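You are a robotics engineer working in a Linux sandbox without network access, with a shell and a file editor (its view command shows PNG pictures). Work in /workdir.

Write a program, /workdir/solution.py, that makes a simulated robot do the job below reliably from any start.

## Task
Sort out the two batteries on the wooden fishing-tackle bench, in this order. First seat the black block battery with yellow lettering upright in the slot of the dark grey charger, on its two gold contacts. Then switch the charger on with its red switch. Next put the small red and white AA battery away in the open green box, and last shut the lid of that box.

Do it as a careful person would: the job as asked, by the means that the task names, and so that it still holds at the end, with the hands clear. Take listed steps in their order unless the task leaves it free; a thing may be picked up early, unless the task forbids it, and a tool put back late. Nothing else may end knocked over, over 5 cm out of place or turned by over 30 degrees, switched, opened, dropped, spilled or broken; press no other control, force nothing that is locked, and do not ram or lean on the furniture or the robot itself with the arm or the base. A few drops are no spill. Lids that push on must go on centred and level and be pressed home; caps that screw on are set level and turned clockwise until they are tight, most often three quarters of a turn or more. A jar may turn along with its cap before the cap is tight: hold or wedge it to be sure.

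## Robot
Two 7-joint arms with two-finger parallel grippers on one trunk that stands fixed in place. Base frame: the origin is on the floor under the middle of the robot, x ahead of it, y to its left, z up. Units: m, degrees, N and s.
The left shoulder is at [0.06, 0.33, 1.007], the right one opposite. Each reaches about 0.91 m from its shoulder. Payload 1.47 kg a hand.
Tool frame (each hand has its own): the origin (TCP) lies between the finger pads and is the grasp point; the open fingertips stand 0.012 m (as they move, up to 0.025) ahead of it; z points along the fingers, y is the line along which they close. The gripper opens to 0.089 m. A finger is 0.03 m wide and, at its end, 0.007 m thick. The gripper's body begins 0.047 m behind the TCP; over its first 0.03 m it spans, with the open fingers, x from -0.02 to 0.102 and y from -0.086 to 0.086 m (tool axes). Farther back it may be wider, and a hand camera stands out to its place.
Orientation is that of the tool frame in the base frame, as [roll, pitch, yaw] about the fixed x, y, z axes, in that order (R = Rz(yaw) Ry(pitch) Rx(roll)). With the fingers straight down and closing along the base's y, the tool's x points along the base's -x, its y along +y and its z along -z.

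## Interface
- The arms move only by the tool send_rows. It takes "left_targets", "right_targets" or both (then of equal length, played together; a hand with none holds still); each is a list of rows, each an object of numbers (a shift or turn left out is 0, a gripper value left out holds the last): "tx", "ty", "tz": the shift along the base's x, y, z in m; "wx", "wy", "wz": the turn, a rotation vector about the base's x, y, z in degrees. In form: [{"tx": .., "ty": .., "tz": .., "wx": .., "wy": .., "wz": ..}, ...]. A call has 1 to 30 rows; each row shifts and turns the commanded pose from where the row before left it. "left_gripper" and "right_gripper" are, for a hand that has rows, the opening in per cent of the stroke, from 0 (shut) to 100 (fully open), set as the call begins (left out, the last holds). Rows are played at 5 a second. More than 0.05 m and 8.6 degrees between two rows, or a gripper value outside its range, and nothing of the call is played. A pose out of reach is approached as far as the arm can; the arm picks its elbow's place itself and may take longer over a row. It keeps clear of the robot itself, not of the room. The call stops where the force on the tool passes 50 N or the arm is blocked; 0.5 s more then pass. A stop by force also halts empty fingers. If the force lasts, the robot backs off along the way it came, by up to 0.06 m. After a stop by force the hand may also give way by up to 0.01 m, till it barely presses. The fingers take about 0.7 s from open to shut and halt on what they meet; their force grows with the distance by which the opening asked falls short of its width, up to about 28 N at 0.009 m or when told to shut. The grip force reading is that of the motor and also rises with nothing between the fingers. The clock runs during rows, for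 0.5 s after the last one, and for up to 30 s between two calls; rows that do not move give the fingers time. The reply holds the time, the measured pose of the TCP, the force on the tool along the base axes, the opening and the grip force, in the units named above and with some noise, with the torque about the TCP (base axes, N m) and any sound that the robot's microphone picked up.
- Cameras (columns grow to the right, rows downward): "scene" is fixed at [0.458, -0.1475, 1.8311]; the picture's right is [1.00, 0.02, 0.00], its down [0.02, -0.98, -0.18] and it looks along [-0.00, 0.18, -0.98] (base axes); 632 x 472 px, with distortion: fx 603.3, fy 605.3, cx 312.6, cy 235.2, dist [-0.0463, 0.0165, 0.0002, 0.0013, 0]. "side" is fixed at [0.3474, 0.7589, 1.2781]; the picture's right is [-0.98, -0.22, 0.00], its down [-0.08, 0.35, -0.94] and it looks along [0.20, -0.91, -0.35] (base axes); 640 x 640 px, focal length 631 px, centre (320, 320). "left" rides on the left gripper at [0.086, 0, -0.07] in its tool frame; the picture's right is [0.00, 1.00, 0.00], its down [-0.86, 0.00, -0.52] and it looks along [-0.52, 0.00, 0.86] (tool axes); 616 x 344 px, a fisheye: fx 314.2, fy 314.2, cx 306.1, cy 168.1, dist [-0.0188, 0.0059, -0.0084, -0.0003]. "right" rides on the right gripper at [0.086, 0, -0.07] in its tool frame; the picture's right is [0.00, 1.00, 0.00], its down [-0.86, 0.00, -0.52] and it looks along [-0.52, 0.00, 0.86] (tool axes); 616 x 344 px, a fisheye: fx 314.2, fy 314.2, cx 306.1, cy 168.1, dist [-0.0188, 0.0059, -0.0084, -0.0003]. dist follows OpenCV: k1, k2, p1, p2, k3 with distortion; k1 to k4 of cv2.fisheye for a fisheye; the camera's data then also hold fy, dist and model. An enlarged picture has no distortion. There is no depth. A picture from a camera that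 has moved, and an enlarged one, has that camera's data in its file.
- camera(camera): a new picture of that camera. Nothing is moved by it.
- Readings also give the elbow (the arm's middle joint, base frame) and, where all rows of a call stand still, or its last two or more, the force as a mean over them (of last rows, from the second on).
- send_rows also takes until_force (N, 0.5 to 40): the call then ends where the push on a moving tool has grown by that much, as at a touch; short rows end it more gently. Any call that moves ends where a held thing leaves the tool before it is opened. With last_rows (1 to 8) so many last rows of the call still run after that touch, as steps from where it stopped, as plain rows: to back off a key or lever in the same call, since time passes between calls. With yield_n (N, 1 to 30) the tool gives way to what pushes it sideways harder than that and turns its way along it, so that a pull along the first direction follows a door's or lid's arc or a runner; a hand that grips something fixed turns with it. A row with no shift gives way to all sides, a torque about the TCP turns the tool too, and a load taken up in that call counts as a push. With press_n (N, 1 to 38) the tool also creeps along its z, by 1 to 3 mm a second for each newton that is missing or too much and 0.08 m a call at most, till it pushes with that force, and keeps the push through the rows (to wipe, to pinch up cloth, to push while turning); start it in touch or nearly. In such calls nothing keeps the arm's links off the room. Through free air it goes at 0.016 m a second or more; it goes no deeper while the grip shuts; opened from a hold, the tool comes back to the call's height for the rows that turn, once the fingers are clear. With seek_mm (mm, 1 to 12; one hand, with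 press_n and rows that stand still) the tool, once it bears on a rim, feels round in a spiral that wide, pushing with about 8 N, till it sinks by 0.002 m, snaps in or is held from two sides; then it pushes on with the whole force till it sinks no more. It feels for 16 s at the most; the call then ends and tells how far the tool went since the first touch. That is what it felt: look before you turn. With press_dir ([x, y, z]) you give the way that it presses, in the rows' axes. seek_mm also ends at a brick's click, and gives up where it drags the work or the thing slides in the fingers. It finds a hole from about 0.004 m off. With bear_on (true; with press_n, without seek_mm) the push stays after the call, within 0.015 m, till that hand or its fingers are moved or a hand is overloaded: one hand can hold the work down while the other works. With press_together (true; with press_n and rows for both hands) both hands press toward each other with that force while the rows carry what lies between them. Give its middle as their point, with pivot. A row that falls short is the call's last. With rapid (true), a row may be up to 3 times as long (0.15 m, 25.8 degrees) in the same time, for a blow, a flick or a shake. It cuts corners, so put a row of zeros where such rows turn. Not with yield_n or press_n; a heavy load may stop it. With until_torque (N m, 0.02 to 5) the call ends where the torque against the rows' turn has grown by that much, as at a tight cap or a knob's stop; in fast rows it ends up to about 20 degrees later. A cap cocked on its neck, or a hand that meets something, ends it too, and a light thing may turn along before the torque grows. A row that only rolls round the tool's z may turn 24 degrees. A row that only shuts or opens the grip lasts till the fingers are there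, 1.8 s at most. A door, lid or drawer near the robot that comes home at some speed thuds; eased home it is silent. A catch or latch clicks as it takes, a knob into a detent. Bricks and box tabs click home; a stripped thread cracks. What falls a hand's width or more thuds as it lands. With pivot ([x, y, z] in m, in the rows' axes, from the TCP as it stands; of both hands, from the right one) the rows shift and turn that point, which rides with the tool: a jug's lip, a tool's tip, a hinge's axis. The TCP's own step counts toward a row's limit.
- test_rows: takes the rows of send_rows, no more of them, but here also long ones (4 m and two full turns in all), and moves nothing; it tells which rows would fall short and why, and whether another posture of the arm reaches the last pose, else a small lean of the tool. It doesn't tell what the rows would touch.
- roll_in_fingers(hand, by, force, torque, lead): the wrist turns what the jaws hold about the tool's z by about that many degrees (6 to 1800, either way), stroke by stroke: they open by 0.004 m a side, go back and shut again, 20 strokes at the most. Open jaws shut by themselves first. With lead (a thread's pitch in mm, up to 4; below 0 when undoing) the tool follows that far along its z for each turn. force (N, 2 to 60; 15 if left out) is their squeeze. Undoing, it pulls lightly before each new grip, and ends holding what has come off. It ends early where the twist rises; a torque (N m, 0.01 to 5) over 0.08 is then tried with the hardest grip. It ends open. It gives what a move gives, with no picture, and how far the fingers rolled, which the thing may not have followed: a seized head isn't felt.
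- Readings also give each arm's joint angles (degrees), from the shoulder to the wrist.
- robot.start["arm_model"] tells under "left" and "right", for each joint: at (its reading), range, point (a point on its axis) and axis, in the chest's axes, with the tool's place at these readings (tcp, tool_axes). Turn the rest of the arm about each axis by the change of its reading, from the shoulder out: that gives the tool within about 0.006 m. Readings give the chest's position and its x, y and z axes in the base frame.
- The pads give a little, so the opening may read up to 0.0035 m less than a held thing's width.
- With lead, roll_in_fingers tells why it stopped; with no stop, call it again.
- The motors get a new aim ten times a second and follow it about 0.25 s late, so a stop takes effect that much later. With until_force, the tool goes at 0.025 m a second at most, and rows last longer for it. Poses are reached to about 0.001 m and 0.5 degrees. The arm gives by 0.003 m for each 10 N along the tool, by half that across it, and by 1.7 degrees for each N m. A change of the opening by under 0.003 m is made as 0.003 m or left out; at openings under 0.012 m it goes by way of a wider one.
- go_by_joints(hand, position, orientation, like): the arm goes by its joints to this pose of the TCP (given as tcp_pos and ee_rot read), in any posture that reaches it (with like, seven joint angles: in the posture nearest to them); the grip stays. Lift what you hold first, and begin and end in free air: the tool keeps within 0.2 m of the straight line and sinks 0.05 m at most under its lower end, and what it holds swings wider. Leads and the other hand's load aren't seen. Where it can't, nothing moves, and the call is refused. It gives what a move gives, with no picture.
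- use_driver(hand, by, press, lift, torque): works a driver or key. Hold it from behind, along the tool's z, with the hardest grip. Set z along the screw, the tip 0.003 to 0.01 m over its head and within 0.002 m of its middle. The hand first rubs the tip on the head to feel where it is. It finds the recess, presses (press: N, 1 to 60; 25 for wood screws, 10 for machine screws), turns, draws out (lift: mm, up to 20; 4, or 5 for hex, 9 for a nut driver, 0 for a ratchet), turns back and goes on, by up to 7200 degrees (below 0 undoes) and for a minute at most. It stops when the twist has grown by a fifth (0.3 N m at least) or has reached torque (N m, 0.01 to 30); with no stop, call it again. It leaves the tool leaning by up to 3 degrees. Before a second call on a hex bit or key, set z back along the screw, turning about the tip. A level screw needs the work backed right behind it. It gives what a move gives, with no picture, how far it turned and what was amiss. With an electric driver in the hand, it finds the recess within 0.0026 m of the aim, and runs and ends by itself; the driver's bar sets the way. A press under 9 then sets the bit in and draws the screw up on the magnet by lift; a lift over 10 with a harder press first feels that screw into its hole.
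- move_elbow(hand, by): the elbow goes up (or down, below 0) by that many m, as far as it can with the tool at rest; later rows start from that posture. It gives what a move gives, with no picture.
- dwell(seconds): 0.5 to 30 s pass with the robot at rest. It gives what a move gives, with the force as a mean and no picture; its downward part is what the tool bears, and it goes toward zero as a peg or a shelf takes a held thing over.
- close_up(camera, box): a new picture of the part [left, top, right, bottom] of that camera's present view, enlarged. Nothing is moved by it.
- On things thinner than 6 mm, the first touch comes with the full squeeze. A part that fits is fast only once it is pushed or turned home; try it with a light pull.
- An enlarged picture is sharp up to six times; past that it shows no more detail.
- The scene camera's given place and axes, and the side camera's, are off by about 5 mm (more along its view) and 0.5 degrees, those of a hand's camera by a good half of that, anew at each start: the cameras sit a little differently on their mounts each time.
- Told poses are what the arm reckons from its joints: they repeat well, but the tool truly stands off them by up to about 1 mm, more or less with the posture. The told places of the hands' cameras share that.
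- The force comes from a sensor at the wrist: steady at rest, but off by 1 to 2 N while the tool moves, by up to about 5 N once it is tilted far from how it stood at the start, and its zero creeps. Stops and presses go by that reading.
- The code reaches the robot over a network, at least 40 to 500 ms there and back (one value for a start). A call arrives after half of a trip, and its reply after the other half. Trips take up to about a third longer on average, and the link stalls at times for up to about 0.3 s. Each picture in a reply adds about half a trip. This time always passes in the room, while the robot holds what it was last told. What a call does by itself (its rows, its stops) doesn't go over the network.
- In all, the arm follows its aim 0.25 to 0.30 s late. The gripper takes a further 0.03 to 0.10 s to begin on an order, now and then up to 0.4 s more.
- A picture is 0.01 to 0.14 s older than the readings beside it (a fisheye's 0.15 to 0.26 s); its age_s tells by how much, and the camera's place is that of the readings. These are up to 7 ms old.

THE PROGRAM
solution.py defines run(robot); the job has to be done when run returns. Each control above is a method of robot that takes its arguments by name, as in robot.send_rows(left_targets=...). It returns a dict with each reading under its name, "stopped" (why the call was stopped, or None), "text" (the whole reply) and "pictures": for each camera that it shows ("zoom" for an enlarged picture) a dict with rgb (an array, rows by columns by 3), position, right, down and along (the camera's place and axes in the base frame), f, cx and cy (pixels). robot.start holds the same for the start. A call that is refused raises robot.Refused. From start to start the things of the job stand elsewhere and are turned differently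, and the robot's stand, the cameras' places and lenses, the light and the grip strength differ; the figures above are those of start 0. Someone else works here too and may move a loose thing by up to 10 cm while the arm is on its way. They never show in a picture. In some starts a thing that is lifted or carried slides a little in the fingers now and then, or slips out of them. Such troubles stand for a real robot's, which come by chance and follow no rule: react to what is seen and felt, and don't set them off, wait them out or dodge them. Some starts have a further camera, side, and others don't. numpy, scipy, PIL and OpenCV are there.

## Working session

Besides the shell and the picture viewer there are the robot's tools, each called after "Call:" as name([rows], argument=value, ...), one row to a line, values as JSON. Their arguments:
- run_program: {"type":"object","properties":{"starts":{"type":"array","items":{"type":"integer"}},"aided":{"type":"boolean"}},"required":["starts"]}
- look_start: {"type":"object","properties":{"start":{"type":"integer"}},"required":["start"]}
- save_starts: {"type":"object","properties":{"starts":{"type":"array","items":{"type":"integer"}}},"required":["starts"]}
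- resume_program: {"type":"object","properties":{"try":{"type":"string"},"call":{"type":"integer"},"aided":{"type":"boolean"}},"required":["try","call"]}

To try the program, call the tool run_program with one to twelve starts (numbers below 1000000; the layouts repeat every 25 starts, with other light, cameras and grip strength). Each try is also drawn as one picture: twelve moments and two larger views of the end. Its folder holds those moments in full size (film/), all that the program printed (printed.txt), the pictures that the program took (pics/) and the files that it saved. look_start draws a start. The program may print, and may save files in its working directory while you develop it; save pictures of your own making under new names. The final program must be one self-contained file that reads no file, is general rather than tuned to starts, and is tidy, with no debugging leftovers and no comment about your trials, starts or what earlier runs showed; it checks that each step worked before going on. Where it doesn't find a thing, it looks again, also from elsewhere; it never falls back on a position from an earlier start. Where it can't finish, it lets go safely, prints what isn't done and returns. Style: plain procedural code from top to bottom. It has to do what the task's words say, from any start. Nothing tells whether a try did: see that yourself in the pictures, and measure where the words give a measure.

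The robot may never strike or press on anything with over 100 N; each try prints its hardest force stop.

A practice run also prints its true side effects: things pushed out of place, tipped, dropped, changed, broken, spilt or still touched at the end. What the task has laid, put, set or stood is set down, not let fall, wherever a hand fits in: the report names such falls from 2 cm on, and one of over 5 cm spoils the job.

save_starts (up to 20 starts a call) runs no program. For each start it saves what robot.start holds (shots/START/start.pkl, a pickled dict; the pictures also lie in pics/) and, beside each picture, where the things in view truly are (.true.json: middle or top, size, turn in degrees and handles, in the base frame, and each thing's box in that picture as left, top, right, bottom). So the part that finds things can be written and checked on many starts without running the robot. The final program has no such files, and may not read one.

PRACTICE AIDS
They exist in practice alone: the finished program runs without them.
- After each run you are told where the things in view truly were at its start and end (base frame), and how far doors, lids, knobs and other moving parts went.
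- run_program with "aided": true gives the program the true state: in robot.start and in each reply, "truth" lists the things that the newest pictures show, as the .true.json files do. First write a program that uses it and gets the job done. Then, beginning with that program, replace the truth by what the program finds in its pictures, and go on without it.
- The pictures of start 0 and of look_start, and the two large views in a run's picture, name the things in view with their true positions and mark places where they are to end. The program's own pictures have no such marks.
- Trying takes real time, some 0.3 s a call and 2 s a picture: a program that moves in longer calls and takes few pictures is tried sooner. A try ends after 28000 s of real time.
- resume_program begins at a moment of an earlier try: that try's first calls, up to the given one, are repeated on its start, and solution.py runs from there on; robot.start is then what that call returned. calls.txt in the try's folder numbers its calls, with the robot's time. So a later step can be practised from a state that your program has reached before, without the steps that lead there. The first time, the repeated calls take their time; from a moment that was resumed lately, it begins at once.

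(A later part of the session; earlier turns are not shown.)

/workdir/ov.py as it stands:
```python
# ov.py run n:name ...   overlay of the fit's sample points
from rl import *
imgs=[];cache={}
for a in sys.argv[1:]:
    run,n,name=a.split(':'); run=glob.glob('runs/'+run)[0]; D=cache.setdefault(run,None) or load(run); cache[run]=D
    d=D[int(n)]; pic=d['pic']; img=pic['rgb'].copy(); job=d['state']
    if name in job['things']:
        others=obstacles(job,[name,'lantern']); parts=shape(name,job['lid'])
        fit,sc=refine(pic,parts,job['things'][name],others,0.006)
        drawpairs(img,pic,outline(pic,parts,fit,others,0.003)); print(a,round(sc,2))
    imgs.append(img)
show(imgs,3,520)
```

Call:
run_program(starts=[0,1,2,3,4,5], aided=true)

```text
start 0: the program ran to its end; ended at 232 s after 94 calls; force stops 0; side effects: none; picture: runs/007_start0/film.png
truly, at the start (base frame, m): sounder battery middle [0.626, 0.155, 0.825], turned -50.0 degrees; battery charger bay top [0.77, 0.15, 0.832], turned -90.0 degrees; battery charger switch middle [0.708, 0.115, 0.835], turned to -10.0 degrees (shut -10.0, open 10.0); aa battery middle [0.473, 0.119, 0.807], turned 138.0 degrees; lure box middle [0.516, -0.158, 0.825], turned 14.0 degrees; lure box lid middle [0.498, -0.089, 0.92], turned to 100.0 degrees (shut 0.0, open 100.0); oil lantern middle [0.64, -0.38, 0.977], turned -90.0 degrees; oil lantern globe middle [0.638, -0.38, 0.929], slid to -0.0 (shut 0.0, open 0.04); oil lantern wick dial middle [0.571, -0.38, 0.832], turned to 0.0 degrees (shut 0.0, open 90.0); spoon lure middle [0.495, 0.297, 0.811], turned -90.0 degrees; spoon lure middle [0.499, 0.346, 0.811], turned -77.0 degrees
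truly, at the end (base frame, m): sounder battery middle [0.769, 0.15, 0.857], turned -90.0 degrees; battery charger bay top [0.77, 0.15, 0.832], turned -90.0 degrees; battery charger switch middle [0.708, 0.115, 0.835], turned to 10.0 degrees (shut -10.0, open 10.0); aa battery middle [0.522, -0.171, 0.815], turned 121.0 degrees; lure box middle [0.516, -0.157, 0.825], turned 15.0 degrees; lure box lid middle [0.516, -0.158, 0.857], turned to -0.0 degrees (shut 0.0, open 100.0); spoon lure middle [0.499, 0.346, 0.811], turned -77.0 degrees; wobbler lure middle [0.513, 0.395, 0.816], turned -86.0 degrees; wobbler lure middle [0.503, 0.437, 0.816], turned -79.0 degrees; spoon lure middle [0.495, 0.297, 0.811], turned -90.0 degrees; lure tray middle [0.51, 0.38, 0.812], turned -90.0 degrees; wobbler lure middle [0.504, 0.475, 0.816], turned -85.0 degrees; oil lantern middle [0.64, -0.38, 0.977], turned -90.0 degrees; oil lantern globe middle [0.638, -0.38, 0.929], slid to -0.0 (shut 0.0, open 0.04); oil lantern wick dial middle [0.571, -0.38, 0.832], turned to 0.0 degrees (shut 0.0, open 90.0)
truly, parts that move: battery charger switch turns from -10 (shut) to 10 (open) degrees: -10 at the start, -10 to 10 on the way, 10 at the end; lure box lid turns from 0 (shut) to 100 (open) degrees: 100 at the start, -0 to 100 on the way, -0 at the end; oil lantern globe slides from 0 (shut) to 40 (open) mm: -0 at the start, -0 to -0 on the way, -0 at the end; oil lantern wick dial turns from 0 (shut) to 90 (open) degrees: 0 at the start, 0 to 0 on the way, 0 at the end; tackle bench sixth drawer slides from 0 (shut) to 394 (open) mm: 0 at the start, 0 to 0 on the way, 0 at the end; dynamo lamp crank turns from 0 (shut) to 360 (open) degrees: 0 at the start, 0 to 0 on the way, 0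 at the end; dynamo lamp switch turns from -10 (shut) to 10 (open) degrees: -10 at the start, -10 to -10 on the way, -10 at the end; kitchen scale tare button slides from 0 (shut) to 2 (open) mm: -0 at the start, -0 to -0 on the way, -0 at the end
All done.
cpu 31

start 1: the program ran to its end; ended at 255 s after 102 calls; force stops 1, the hardest at 50 N; side effects: none; picture: runs/007_start1/film.png
truly, at the start (base frame, m): sounder battery middle [0.714, 0.026, 0.825], turned -87.0 degrees; battery charger bay top [0.77, 0.15, 0.832], turned -90.0 degrees; battery charger switch middle [0.708, 0.115, 0.835], turned to -10.0 degrees (shut -10.0, open 10.0); aa battery middle [0.47, 0.061, 0.807], turned -31.0 degrees; lure box middle [0.492, -0.133, 0.825], turned 42.0 degrees; lure box lid middle [0.444, -0.08, 0.92], turned to 100.0 degrees (shut 0.0, open 100.0); spoon lure middle [0.495, 0.297, 0.811], turned -90.0 degrees; oil lantern middle [0.64, -0.38, 0.977], turned -90.0 degrees; oil lantern globe middle [0.638, -0.38, 0.929], slid to -0.0 (shut 0.0, open 0.04); spoon lure middle [0.499, 0.346, 0.811], turned -77.0 degrees
truly, at the end (base frame, m): sounder battery middle [0.771, 0.147, 0.857], turned -91.0 degrees; battery charger bay top [0.769, 0.15, 0.832], turned -90.0 degrees; battery charger switch middle [0.707, 0.115, 0.835], turned to 10.0 degrees (shut -10.0, open 10.0); aa battery middle [0.508, -0.145, 0.815], turned -48.0 degrees; lure box middle [0.492, -0.132, 0.825], turned 42.0 degrees; lure box lid middle [0.492, -0.133, 0.857], turned to -0.0 degrees (shut 0.0, open 100.0); spoon lure middle [0.499, 0.346, 0.811], turned -77.0 degrees; wobbler lure middle [0.513, 0.395, 0.816], turned -86.0 degrees; wobbler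 lure middle [0.503, 0.437, 0.816], turned -79.0 degrees; spoon lure middle [0.495, 0.297, 0.811], turned -90.0 degrees; lure tray middle [0.51, 0.38, 0.812], turned -90.0 degrees; wobbler lure middle [0.504, 0.475, 0.816], turned -85.0 degrees; oil lantern middle [0.64, -0.38, 0.977], turned -90.0 degrees; oil lantern globe middle [0.638, -0.38, 0.929], slid to -0.0 (shut 0.0, open 0.04); oil lantern wick dial middle [0.571, -0.38, 0.832], turned to 0.0 degrees (shut 0.0, open 90.0)
truly, parts that move: battery charger switch turns from -10 (shut) to 10 (open) degrees: -10 at the start, -10 to 10 on the way, 10 at the end; lure box lid turns from 0 (shut) to 100 (open) degrees: 100 at the start, -0 to 100 on the way, -0 at the end; oil lantern globe slides from 0 (shut) to 40 (open) mm: -0 at the start, -0 to -0 on the way, -0 at the end; oil lantern wick dial turns from 0 (shut) to 90 (open) degrees: 0 at the start, 0 to 0 on the way, 0 at the end; kitchen scale tare button slides from 0 (shut) to 2 (open) mm: -0 at the start, -0 to -0 on the way, -0 at the end; dynamo lamp crank turns from 0 (shut) to 360 (open) degrees: 0 at the start, 0 to 0 on the way, 0 at the end; dynamo lamp switch turns from -10 (shut) to 10 (open) degrees: -10 at the start, -10 to -10 on the way, -10 at the end
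seat_block: the block is not where it was
All done.
cpu 38

start 2: the program ran to its end; ended at 308 s after 113 calls; force stops 0; side effects: none; picture: runs/007_start2/film.png
truly, at the start (base frame, m): sounder battery middle [0.682, -0.027, 0.825], turned 24.0 degrees; battery charger bay top [0.77, 0.15, 0.832], turned -90.0 degrees; battery charger switch middle [0.708, 0.115, 0.835], turned to -10.0 degrees (shut -10.0, open 10.0); aa battery middle [0.419, 0.105, 0.807], turned -90.0 degrees; lure box middle [0.542, -0.105, 0.825], turned -6.0 degrees; lure box lid middle [0.549, -0.034, 0.92], turned to 100.0 degrees (shut 0.0, open 100.0); oil lantern middle [0.64, -0.38, 0.977], turned -90.0 degrees; oil lantern globe middle [0.638, -0.38, 0.929], slid to -0.0 (shut 0.0, open 0.04); spoon lure middle [0.495, 0.297, 0.811], turned -90.0 degrees; oil lantern wick dial middle [0.571, -0.38, 0.832], turned to 0.0 degrees (shut 0.0, open 90.0); spoon lure middle [0.499, 0.346, 0.811], turned -77.0 degrees; wobbler lure middle [0.513, 0.395, 0.816], turned -86.0 degrees; lure tray middle [0.51, 0.38, 0.812], turned -90.0 degrees
truly, at the end (base frame, m): sounder battery middle [0.772, 0.151, 0.857], turned -90.0 degrees; battery charger bay top [0.77, 0.15, 0.832], turned -90.0 degrees; battery charger switch middle [0.708, 0.115, 0.835], turned to 10.0 degrees (shut -10.0, open 10.0); aa battery middle [0.538, -0.125, 0.815], turned -80.0 degrees; lure box middle [0.542, -0.104, 0.825], turned -6.0 degrees; lure box lid middle [0.542, -0.105, 0.857], turned to -0.0 degrees (shut 0.0, open 100.0); spoon lure middle [0.499, 0.346, 0.811], turned -77.0 degrees; wobbler lure middle [0.513, 0.395, 0.816], turned -86.0 degrees; wobbler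 lure middle [0.503, 0.437, 0.816], turned -79.0 degrees; spoon lure middle [0.495, 0.297, 0.811], turned -90.0 degrees; lure tray middle [0.51, 0.38, 0.812], turned -90.0 degrees; wobbler lure middle [0.504, 0.475, 0.816], turned -85.0 degrees; oil lantern middle [0.64, -0.38, 0.977], turned -90.0 degrees; oil lantern globe middle [0.638, -0.38, 0.929], slid to -0.0 (shut 0.0, open 0.04); oil lantern wick dial middle [0.571, -0.38, 0.832], turned to 0.0 degrees (shut 0.0, open 90.0)
truly, parts that move: battery charger switch turns from -10 (shut) to 10 (open) degrees: -10 at the start, -10 to 10 on the way, 10 at the end; lure box lid turns from 0 (shut) to 100 (open) degrees: 100 at the start, -0 to 100 on the way, -0 at the end; oil lantern globe slides from 0 (shut) to 40 (open) mm: -0 at the start, -0 to -0 on the way, -0 at the end; oil lantern wick dial turns from 0 (shut) to 90 (open) degrees: 0 at the start, 0 to 0 on the way, 0 at the end; kitchen scale tare button slides from 0 (shut) to 2 (open) mm: -0 at the start, -0 to -0 on the way, -0 at the end; dynamo lamp crank turns from 0 (shut) to 360 (open) degrees: 0 at the start, 0 to 0 on the way, 0 at the end; dynamo lamp switch turns from -10 (shut) to 10 (open) degrees: -10 at the start, -10 to -10 on the way, -10 at the end
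All done.
cpu 51

start 3: the program ran to its end; ended at 397 s after 162 calls; force stops 0; side effects: none; picture: runs/007_start3/film.png
truly, at the start (base frame, m): sounder battery middle [0.568, 0.013, 0.825], turned -83.0 degrees; battery charger bay top [0.77, 0.15, 0.832], turned -90.0 degrees; battery charger switch middle [0.708, 0.115, 0.835], turned to -10.0 degrees (shut -10.0, open 10.0); aa battery middle [0.403, 0.245, 0.807], turned -177.0 degrees; lure box middle [0.504, -0.196, 0.825], turned 11.0 degrees; lure box lid middle [0.49, -0.126, 0.92], turned to 100.0 degrees (shut 0.0, open 100.0); spoon lure middle [0.495, 0.297, 0.811], turned -90.0 degrees; spoon lure middle [0.499, 0.346, 0.811], turned -77.0 degrees; oil lantern middle [0.64, -0.38, 0.977], turned -90.0 degrees; oil lantern globe middle [0.638, -0.38, 0.929], slid to -0.0 (shut 0.0, open 0.04); lure tray middle [0.51, 0.38, 0.812], turned -90.0 degrees; wobbler lure middle [0.513, 0.395, 0.816], turned -86.0 degrees; oil lantern wick dial middle [0.571, -0.38, 0.832], turned to 0.0 degrees (shut 0.0, open 90.0)
truly, at the end (base frame, m): sounder battery middle [0.771, 0.149, 0.857], turned -90.0 degrees; battery charger bay top [0.77, 0.15, 0.832], turned -90.0 degrees; battery charger switch middle [0.708, 0.115, 0.835], turned to 10.0 degrees (shut -10.0, open 10.0); aa battery middle [0.403, 0.245, 0.807], turned -177.0 degrees; lure box middle [0.504, -0.196, 0.825], turned 11.0 degrees; lure box lid middle [0.49, -0.126, 0.92], turned to 100.0 degrees (shut 0.0, open 100.0); spoon lure middle [0.495, 0.297, 0.811], turned -90.0 degrees; spoon lure middle [0.499, 0.346, 0.811], turned -77.0 degrees; lure tray middle [0.51, 0.38, 0.812], turned -90.0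 degrees; wobbler lure middle [0.513, 0.395, 0.816], turned -86.0 degrees; wobbler lure middle [0.503, 0.437, 0.816], turned -79.0 degrees; wobbler lure middle [0.504, 0.475, 0.816], turned -85.0 degrees; battery charger middle [0.745, 0.15, 0.824], turned -90.0 degrees; dynamo lamp crank middle [0.8, 0.409, 0.844], turned to 0.0 degrees (shut 0.0, open 360.0)
truly, parts that move: battery charger switch turns from -10 (shut) to 10 (open) degrees: -10 at the start, -10 to 10 on the way, 10 at the end; lure box lid turns from 0 (shut) to 100 (open) degrees: 100 at the start, 100 to 100 on the way, 100 at the end; oil lantern globe slides from 0 (shut) to 40 (open) mm: -0 at the start, -0 to -0 on the way, -0 at the end; oil lantern wick dial turns from 0 (shut) to 90 (open) degrees: 0 at the start, 0 to 0 on the way, 0 at the end; kitchen scale tare button slides from 0 (shut) to 2 (open) mm: -0 at the start, -0 to -0 on the way, -0 at the end; dynamo lamp crank turns from 0 (shut) to 360 (open) degrees: 0 at the start, 0 to 0 on the way, 0 at the end; dynamo lamp switch turns from -10 (shut) to 10 (open) degrees: -10 at the start, -10 to -10 on the way, -10 at the end
seat_block: the left hand was held up: stopped in row 9 (left hand): the held thing left the tool; the command
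seat_block: the block is not where it was
stow_cell: the cell is not between the fingers
stow_cell: the cell is not between the fingers
stow_cell: the cell is not between the fingers
stow_cell: the cell is not between the fingers
stow_cell: the cell is not where it was
stow_cell: the cell is not between the fingers
stow_cell: the cell is not between the fingers
stow_cell: the cell is not between the fingers
not done: stow_cell
cpu 78

start 4: the program ran to its end; ended at 299 s after 106 calls; force stops 0; side effects: none; picture: runs/007_start4/film.png
truly, at the start (base frame, m): sounder battery middle [0.692, 0.021, 0.825], turned -19.0 degrees; battery charger bay top [0.77, 0.15, 0.832], turned -90.0 degrees; battery charger switch middle [0.708, 0.115, 0.835], turned to -10.0 degrees (shut -10.0, open 10.0); aa battery middle [0.402, 0.106, 0.807], turned -105.0 degrees; lure box middle [0.542, -0.139, 0.825], turned 20.0 degrees; lure box lid middle [0.517, -0.072, 0.92], turned to 100.0 degrees (shut 0.0, open 100.0); spoon lure middle [0.495, 0.297, 0.811], turned -90.0 degrees; spoon lure middle [0.499, 0.346, 0.811], turned -77.0 degrees; oil lantern middle [0.64, -0.38, 0.977], turned -90.0 degrees; oil lantern globe middle [0.638, -0.38, 0.929], slid to -0.0 (shut 0.0, open 0.04); lure tray middle [0.51, 0.38, 0.812], turned -90.0 degrees; wobbler lure middle [0.513, 0.395, 0.816], turned -86.0 degrees
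truly, at the end (base frame, m): sounder battery middle [0.77, 0.15, 0.857], turned 90.0 degrees; battery charger bay top [0.77, 0.15, 0.832], turned -90.0 degrees; battery charger switch middle [0.708, 0.115, 0.835], turned to 10.0 degrees (shut -10.0, open 10.0); aa battery middle [0.544, -0.155, 0.815], turned 126.0 degrees; lure box middle [0.542, -0.139, 0.825], turned 20.0 degrees; lure box lid middle [0.542, -0.14, 0.857], turned to -0.0 degrees (shut 0.0, open 100.0); spoon lure middle [0.499, 0.346, 0.811], turned -77.0 degrees; wobbler lure middle [0.513, 0.395, 0.816], turned -86.0 degrees; wobbler lure middle [0.503, 0.437, 0.816], turned -79.0 degrees; spoon lure middle [0.495, 0.297, 0.811], turned -90.0 degrees; lure tray middle [0.51, 0.38, 0.812], turned -90.0 degrees; wobbler lure middle [0.504, 0.475, 0.816], turned -85.0 degrees; oil lantern middle [0.64, -0.38, 0.977], turned -90.0 degrees; oil lantern globe middle [0.638, -0.38, 0.929], slid to -0.0 (shut 0.0, open 0.04); oil lantern wick dial middle [0.571, -0.38, 0.832], turned to 0.0 degrees (shut 0.0, open 90.0)
truly, parts that move: battery charger switch turns from -10 (shut) to 10 (open) degrees: -10 at the start, -10 to 10 on the way, 10 at the end; lure box lid turns from 0 (shut) to 100 (open) degrees: 100 at the start, -0 to 100 on the way, -0 at the end; oil lantern globe slides from 0 (shut) to 40 (open) mm: -0 at the start, -0 to -0 on the way, -0 at the end; oil lantern wick dial turns from 0 (shut) to 90 (open) degrees: 0 at the start, 0 to 0 on the way, 0 at the end; kitchen scale tare button slides from 0 (shut) to 2 (open) mm: -0 at the start, -0 to -0 on the way, -0 at the end; dynamo lamp crank turns from 0 (shut) to 360 (open) degrees: 0 at the start, 0 to 0 on the way, 0 at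 the end; dynamo lamp switch turns from -10 (shut) to 10 (open) degrees: -10 at the start, -10 to -10 on the way, -10 at the end
stow_cell: the cell is not between the fingers
All done.
cpu 38

start 5: the program ran to its end; ended at 365 s after 138 calls; force stops 0; side effects: none; picture: runs/007_start5/film.png
truly, at the start (base frame, m): sounder battery middle [0.674, 0.053, 0.825], turned 7.0 degrees; battery charger bay top [0.82, 0.2, 0.832], turned -90.0 degrees; battery charger switch middle [0.758, 0.165, 0.835], turned to -10.0 degrees (shut -10.0, open 10.0); aa battery middle [0.55, 0.262, 0.807], turned 144.0 degrees; lure box middle [0.558, -0.118, 0.825], turned 8.0 degrees; lure box lid middle [0.548, -0.047, 0.92], turned to 100.0 degrees (shut 0.0, open 100.0); spoon lure middle [0.545, 0.347, 0.811], turned -90.0 degrees; oil lantern middle [0.69, -0.33, 0.977], turned -90.0 degrees; oil lantern globe middle [0.688, -0.33, 0.929], slid to -0.0 (shut 0.0, open 0.04); oil lantern wick dial middle [0.621, -0.33, 0.832], turned to 0.0 degrees (shut 0.0, open 90.0); spoon lure middle [0.549, 0.396, 0.811], turned -77.0 degrees; lure tray middle [0.56, 0.43, 0.812], turned -90.0 degrees; wobbler lure middle [0.563, 0.445, 0.816], turned -86.0 degrees
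truly, at the end (base frame, m): sounder battery middle [0.82, 0.198, 0.857], turned 89.0 degrees; battery charger bay top [0.82, 0.2, 0.832], turned -90.0 degrees; battery charger switch middle [0.758, 0.165, 0.835], turned to 10.0 degrees (shut -10.0, open 10.0); aa battery middle [0.55, 0.262, 0.807], turned 144.0 degrees; lure box middle [0.558, -0.118, 0.825], turned 8.0 degrees; lure box lid middle [0.548, -0.047, 0.92], turned to 100.0 degrees (shut 0.0, open 100.0); spoon lure middle [0.545, 0.347, 0.811], turned -90.0 degrees; spoon lure middle [0.549, 0.396, 0.811], turned -77.0 degrees; lure tray middle [0.56, 0.43, 0.812], turned -90.0 degrees; wobbler lure middle [0.563, 0.445, 0.816], turned -86.0 degrees; tackle bench sixth drawer middle [0.66, 0.175, 0.664], slid to 0.0 (shut 0.0, open 0.394); wobbler lure middle [0.553, 0.487, 0.816], turned -79.0 degrees; battery charger middle [0.795, 0.2, 0.824], turned -90.0 degrees; wobbler lure middle [0.554, 0.525, 0.816], turned -85.0 degrees; dynamo lamp crank middle [0.85, 0.459, 0.844], turned to 0.0 degrees (shut 0.0, open 360.0); tackle bench fifth drawer middle [0.66, 0.625, 0.664], slid to 0.0 (shut 0.0, open 0.394)
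truly, parts that move: battery charger switch turns from -10 (shut) to 10 (open) degrees: -10 at the start, -10 to 10 on the way, 10 at the end; lure box lid turns from 0 (shut) to 100 (open) degrees: 100 at the start, 100 to 100 on the way, 100 at the end; oil lantern globe slides from 0 (shut) to 40 (open) mm: -0 at the start, -0 to -0 on the way, -0 at the end; oil lantern wick dial turns from 0 (shut) to 90 (open) degrees: 0 at the start, 0 to 0 on the way, 0 at the end; tackle bench sixth drawer slides from 0 (shut) to 394 (open) mm: 0 at the start, 0 to 0 on the way, 0 at the end; kitchen scale tare button slides from 0 (shut) to 2 (open) mm: -0 at the start, -0 to -0 on the way, -0 at the end; tackle bench seventh drawer slides from 0 (shut) to 394 (open) mm: 0 at the start, 0 to 0 on the way, 0 at the end; dynamo lamp crank turns from 0 (shut) to 360 (open) degrees: 0 at the start, 0 to 0 on the way, 0 at the end
stow_cell: the cell is not between the fingers
stow_cell: the cell is not between the fingers
stow_cell: the cell is not between the fingers
stow_cell: the cell is not between the fingers
stow_cell: the cell is not between the fingers
stow_cell: the cell is not between the fingers
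stow_cell: the cell is not between the fingers
stow_cell: the cell is not between the fingers
not done: stow_cell
cpu 61
```

```bash
cd /workdir; cut -c1-170 runs/007_start1/log.txt; echo ======; cut -c1-170 runs/007_start3/log.txt | sed -n '1,52p'; echo; grep -h "cell" runs/007_start5/log.txt | head -5 | cut -c1-170; grep "look . cell" runs/007_start[024]/log.txt
```

```text
[6] lens [-0.8 -0.7  3.7] 0.95
[9] lens [ 6.9 -0.  -4.2] 0.83
[9] offset [-0.0096 -0.0007 -0.    ] lantern [-0.137 -0.522]
[10] take block left final room 0.013 w 0.07 slant 0 [  0.71   0.03   0.84   1.52 -24.95   3.48] -> [  0.76   0.15   0.88  -0.31 -25.    -0.72] err [-4.  2.] 0.5
[13] look l block 1.00 err [ 3.  -0.3] 0.0
[15] look l block 0.00 err [102.   13.6] 7.1
seat_block: the block is not where it was
[18] take block left final room 0.030 w 0.07 slant 0 [  0.63   0.01   0.84   1.65 -24.95   3.79] -> [  0.76   0.15   0.88  -0.24 -25.    -0.54] err [-4.9  1.4] -0.2
[21] look l block 1.00 err [ 2.7 -0.1] -0.0
[23] look l block 1.00 err [ 2.7 -0.4] 0.1
[25] look l block 1.00 err [ 2.2 -0.4] -0.2
[27] lifted t=74.4 28.0
[29] HELD off [-2.6 -1.3  0.4] tilt 1
[29] look l charger 0.99 err [ 3.5 -1.4] -0.2
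[31] HELD off [-3.1 -1.7  0.5] tilt 1
[33]    l [0.77, 0.1479, 0.876] F [-0.6, -0.2, -1.8] w 0.07   TOUCH t=86.3 
[33] lower -0.0001
[36] look l charger 0.97 err [ 3.4 -0.5] -0.3
[39]    l [0.7758, 0.1497, 0.9105] F [-0.1, -0.3, 0.4] w 0.0   TOUCH t=98.6 
[40]    l [0.7763, 0.1495, 0.9104] F [-0.8, 0.4, 5.9] w 0.0 6   t=100.9 
[40] press height 0.0005
[48] look l charger 1.00 err [ 3.1 -0.9] -0.4
[52]    l [0.7179, 0.1147, 0.8645] F [1.6, -0.9, -0.1] w 0.0   TOUCH t=133.4 
[53]    l [0.7193, 0.1148, 0.8606] F [2.5, 0.6, 5.6] w 0.0 6   t=135.7 
[53] press height -0.0048
[54]    l [0.7194, 0.1148, 0.8604] F [-0.8, 2.2, 12.2] w 0.0 12   t=137.9 
[54] press height -0.0050
[55]    l [0.7208, 0.115, 0.8587] F [-0.4, 0.6, 1.9] w 0.0 20 click stopped in row 3 (left hand): the force on the tool passed its limit at 50 N (the readings are from af
[55] press height -0.0067
[60] look l charger 0.99 err [ 3.7 -1. ] -0.5
[63] take cell left final room 0.013 w 0.0142 slant 0 [  0.46   0.06   0.83  -0.     0.   -31.58] -> [  0.5   -0.14   0.83  -0.     0.   -48.56] err [-5.1  3.7] -0.6
[66] look l cell 0.91 err [ 0.6 -0.9] -0.5
[68] look l cell 0.93 err [-1.2  0.4] 0.6
[70] look l cell 0.84 err [ 0.6 -0.4] -0.1
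[72] lifted t=178.6 28.0
[74] look l box 0.67 err [ 2.2 -2.2] -0.6
[78]    l [0.5044, -0.1469, 0.8344] F [0.1, 0.0, 1.2] w 0.014   TOUCH t=192.5 
[78] lower 0.0034
[81] look l cell 0.97 err [ 1.1 -1.1] -0.3
[88] look r box 0.73 err [-0.7  0.5] 0.6
[92]    r [0.5558, -0.1495, 0.9239] F [-0.2, -0.2, -0.4] w 0.05  thud  t=234.3 
[95]    r [0.5497, -0.1421, 0.8849] F [-0.2, -0.4, 0.9] w 0.0   TOUCH t=240.9 
[96]    r [0.5498, -0.1422, 0.8843] F [-2.6, -1.3, 5.9] w 0.0 6   t=243.2 
[96] press height 0.0011
[100] look r box 0.93 err [-4.2 -3.9] 1.1
All done.
cpu 38
======
[5] lens [-3.   1.1 -0.9] 0.97
[8] lens [ 0.  -1.1 -6.7] 0.75
[8] offset [ 0.0024  0.0027 -0.    ] lantern [-0.129 -0.517]
[9] take block left final room 0.020 w 0.07 slant 0 [  0.57   0.01   0.84   3.67 -29.77   7.03] -> [  0.77   0.15   0.88   0.4  -30.     0.77] err [ 2.1 -0.7] 0.0
[12] look l block 1.00 err [-0.9  0.8] -0.2
[14] look l block 1.00 err [-0.8  0.6] -0.2
[16] look l block 1.00 err [-0.8  0.5] -0.1
[18] lifted t=50.0 27.1
[19]    l [0.6269, 0.1385, 0.8914] F [-0.2, 0.2, 0.0] w 0.0   SLIP in row 9  t=52.5 
seat_block: the left hand was held up: stopped in row 9 (left hand): the held thing left the tool; the commanded pose is now the measured one
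[24] take block left final room 0.030 w 0.07 slant 0 [  0.61   0.1    0.84  -0.52 -24.99  -1.19] -> [  0.77   0.15   0.88   0.41 -25.     0.93] err [ 1.7 -1.3] 0.8
[27] look l block 1.00 err [-0.7  0.7] 0.7
[29] look l block 0.38 err [-4.  -8.6] 14.9
seat_block: the block is not where it was
[32] take block left final room 0.030 w 0.07 slant 0 [  0.57   0.17   0.84  -0.32 -25.    -0.73] -> [  0.77   0.15   0.88   0.32 -25.     0.74] err [ 2.1 -1.4] 0.3
[35] look l block 1.00 err [-0.8  0.6] -0.2
[37] look l block 1.00 err [-0.4  0.7] -0.4
[39] look l block 0.99 err [-0.5  0.3] -0.3
[41] lifted t=102.6 26.8
[43] HELD off [ 1.8 -0.  -6.9] tilt 0
[43] look l charger 1.00 err [-1.2  0.9] 0.0
[45] HELD off [ 1.1 -0.5 -6.2] tilt 1
[47]    l [0.7658, 0.15, 0.8826] F [-0.2, -0.3, -1.9] w 0.07   TOUCH t=112.8 
[47] lower 0.0065
[50] look l charger 0.98 err [-0.6  1.4] 0.2
[53]    l [0.772, 0.1514, 0.9107] F [-0.4, 0.1, 0.6] w 0.0   TOUCH t=123.9 
[54]    l [0.7721, 0.1513, 0.9107] F [-2.2, 0.8, 6.1] w 0.0 6   t=126.1 
[54] press height 0.0008
[63] look l charger 1.00 err [-0.8  1.6] 0.0
[67]    l [0.7134, 0.1168, 0.8651] F [-1.0, 0.2, 0.6] w 0.0   TOUCH t=158.8 
[68]    l [0.7138, 0.1168, 0.8607] F [-0.5, 0.5, 6.0] w 0.0 6 click  t=161.0 
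[68] press height -0.0047
[74] look l charger 0.99 err [-0.7  0.6] 0.1
[77] take cell right final room 0.013 w 0.0142 slant 0 [ 0.4   0.24  0.83 -0.   -0.    7.57] -> [  0.51  -0.21   0.83  -0.     0.   -78.94] err [ 0.  -3.2] 4.6
[80] look r cell 0.92 err [-0.   0.3] -0.8
[82] look r cell 0.74 err [-0.2  0.2] -0.7
[84] look r cell 0.70 err [-8.3  0.3] -2.6
stow_cell: the cell is not between the fingers
[88] take cell right final room 0.013 w 0.0142 slant 0 [ 0.4   0.24  0.83 -0.   -0.    7.53] -> [  0.51  -0.21   0.83  -0.     0.   -78.93] err [-0.1 -3.1] 4.5
[91] look r cell 0.89 err [-1.1  0.3] 0.0
[93] look r cell 0.73 err [-0.4  0. ] -0.8
[95] look r cell 0.70 err [-9.9  2. ] -8.1
stow_cell: the cell is not between the fingers
[99] take cell right final room 0.013 w 0.0142 slant 0 [ 0.4   0.24  0.83 -0.   -0.    7.13] -> [  0.51  -0.21   0.83  -0.     0.   -78.9 ] err [-0.  -3.1] 4.1
[102] look r cell 0.91 err [-0.6  0.3] -0.9
[104] look r cell 0.75 err [-0.2  0. ] -0.9
[106] look r cell 0.72 err [-10.3   2.6] -11.7
stow_cell: the cell is not between the fingers
[110] take cell right final room 0.013 w 0.0142 slant 0 [ 0.4   0.24  0.83 -0.   -0.    7.35] -> [  0.51  -0.21   0.83  -0.     0.   -78.91] err [-0.2 -3.1] 4.3
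[113] look r cell 0.92 err [-0.2  0.1] -0.9
[115] look r cell 0.73 err [-0.1 -0. ] -0.9
[117] look r cell 0.51 err [-9.9 -6.9] 17.7

[54] take cell left final room 0.013 w 0.0142 slant 0 [  0.55   0.26   0.83  -0.     0.   -36.01] -> [  0.56  -0.13   0.83  -0.     0.   -67.32] err [-3.5 -1.6] -0.0
[57] look l cell 0.93 err [-2.3  0.4] 0.0
[59] look l cell 0.85 err [-3.   1.2] 0.4
[61] look l cell 0.74 err [-17.5  11. ] 3.7
stow_cell: the cell is not between the fingers
runs/007_start0/log.txt:[57] look r cell 0.98 err [-0.5  0.4] 1.3
runs/007_start0/log.txt:[59] look r cell 0.90 err [-0.8  0.6] 1.3
runs/007_start0/log.txt:[61] look r cell 0.71 err [-2.4  4.1] 11.1
runs/007_start0/log.txt:[73] look r cell 0.99 err [0.2 0.1] 0.5
runs/007_start2/log.txt:[76] look l cell 0.93 err [0.8 2.1] -0.2
runs/007_start2/log.txt:[78] look l cell 0.90 err [0.7 4.3] -0.5
runs/007_start2/log.txt:[80] look l cell 0.61 err [0.6 1.4] 0.9
runs/007_start2/log.txt:[91] look l cell 0.94 err [1.1 0.8] 0.5
runs/007_start4/log.txt:[57] look r cell 0.97 err [-0.1 -0.3] -0.4
runs/007_start4/log.txt:[59] look r cell 0.90 err [-0.7 -0.7] -0.9
runs/007_start4/log.txt:[61] look r cell 0.70 err [ -3.3 -12.2] 1.5
runs/007_start4/log.txt:[68] look r cell 0.97 err [-0.2  0.1] -0.3
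runs/007_start4/log.txt:[70] look r cell 0.89 err [-0.7 -0.9] -0.8
runs/007_start4/log.txt:[72] look r cell 0.53 err [-0.1 -1.1] 0.5
runs/007_start4/log.txt:[84] look r cell 0.88 err [0.5 1.6] 0.2
```

```bash
cd /workdir; export OMP_NUM_THREADS=1 OPENBLAS_NUM_THREADS=1; python3 ov.py 007_start3:80:cell 007_start3:82:cell 007_start3:84:cell 007_start5:57:cell 007_start5:59:cell 007_start5:61:cell 007_start2:78:cell 007_start1:74:box 007_start1:88:box; sed -n '/look . box/,$p' runs/007_start0/log.txt | cut -c1-120; grep -h "thud\|HELD" runs/007_start[245]/log.txt
```

```text
007_start3:80:cell 0.92
007_start3:82:cell 0.74
007_start3:84:cell 0.36
007_start5:57:cell 0.93
007_start5:59:cell 0.85
007_start5:61:cell 0.68
007_start2:78:cell 0.9
007_start1:74:box 0.67
007_start1:88:box 0.73
[66] look r box 0.77 err [-0.8 -0.4] 1.4
[70]    r [0.5192, -0.1733, 0.8352] F [0.0, 0.1, 0.5] w 0.0139   TOUCH t=170.9 
[70] lower 0.0042
[73] look r cell 0.99 err [0.2 0.1] 0.5
[80] look r box 0.79 err [3.7 2.3] 0.0
[83]    r [0.5646, -0.1871, 0.8853] F [-0.1, 0.3, 0.3] w 0.0496  thud  t=207.3 
[87]    r [0.5649, -0.1886, 0.885] F [0.0, 0.2, 1.1] w 0.0   TOUCH t=217.9 
[88]    r [0.565, -0.1886, 0.8845] F [-2.2, -0.3, 5.8] w 0.0 6   t=220.2 
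[88] press height 0.0014
[92] look r box 0.78 err [ 1.4 -0. ] 2.5
All done.
cpu 31
[84] HELD off [ 1. -4. -0.] tilt 2
[86] HELD off [ 1.4 -4.6  0.2] tilt 1
[102]    r [0.5043, -0.1447, 0.8837] F [0.1, -0.5, 0.2] w 0.0505  thud  t=283.0 
[95]    r [0.5914, -0.1619, 0.8856] F [-0.1, 0.2, -0.2] w 0.0496  thud  t=270.4 
```

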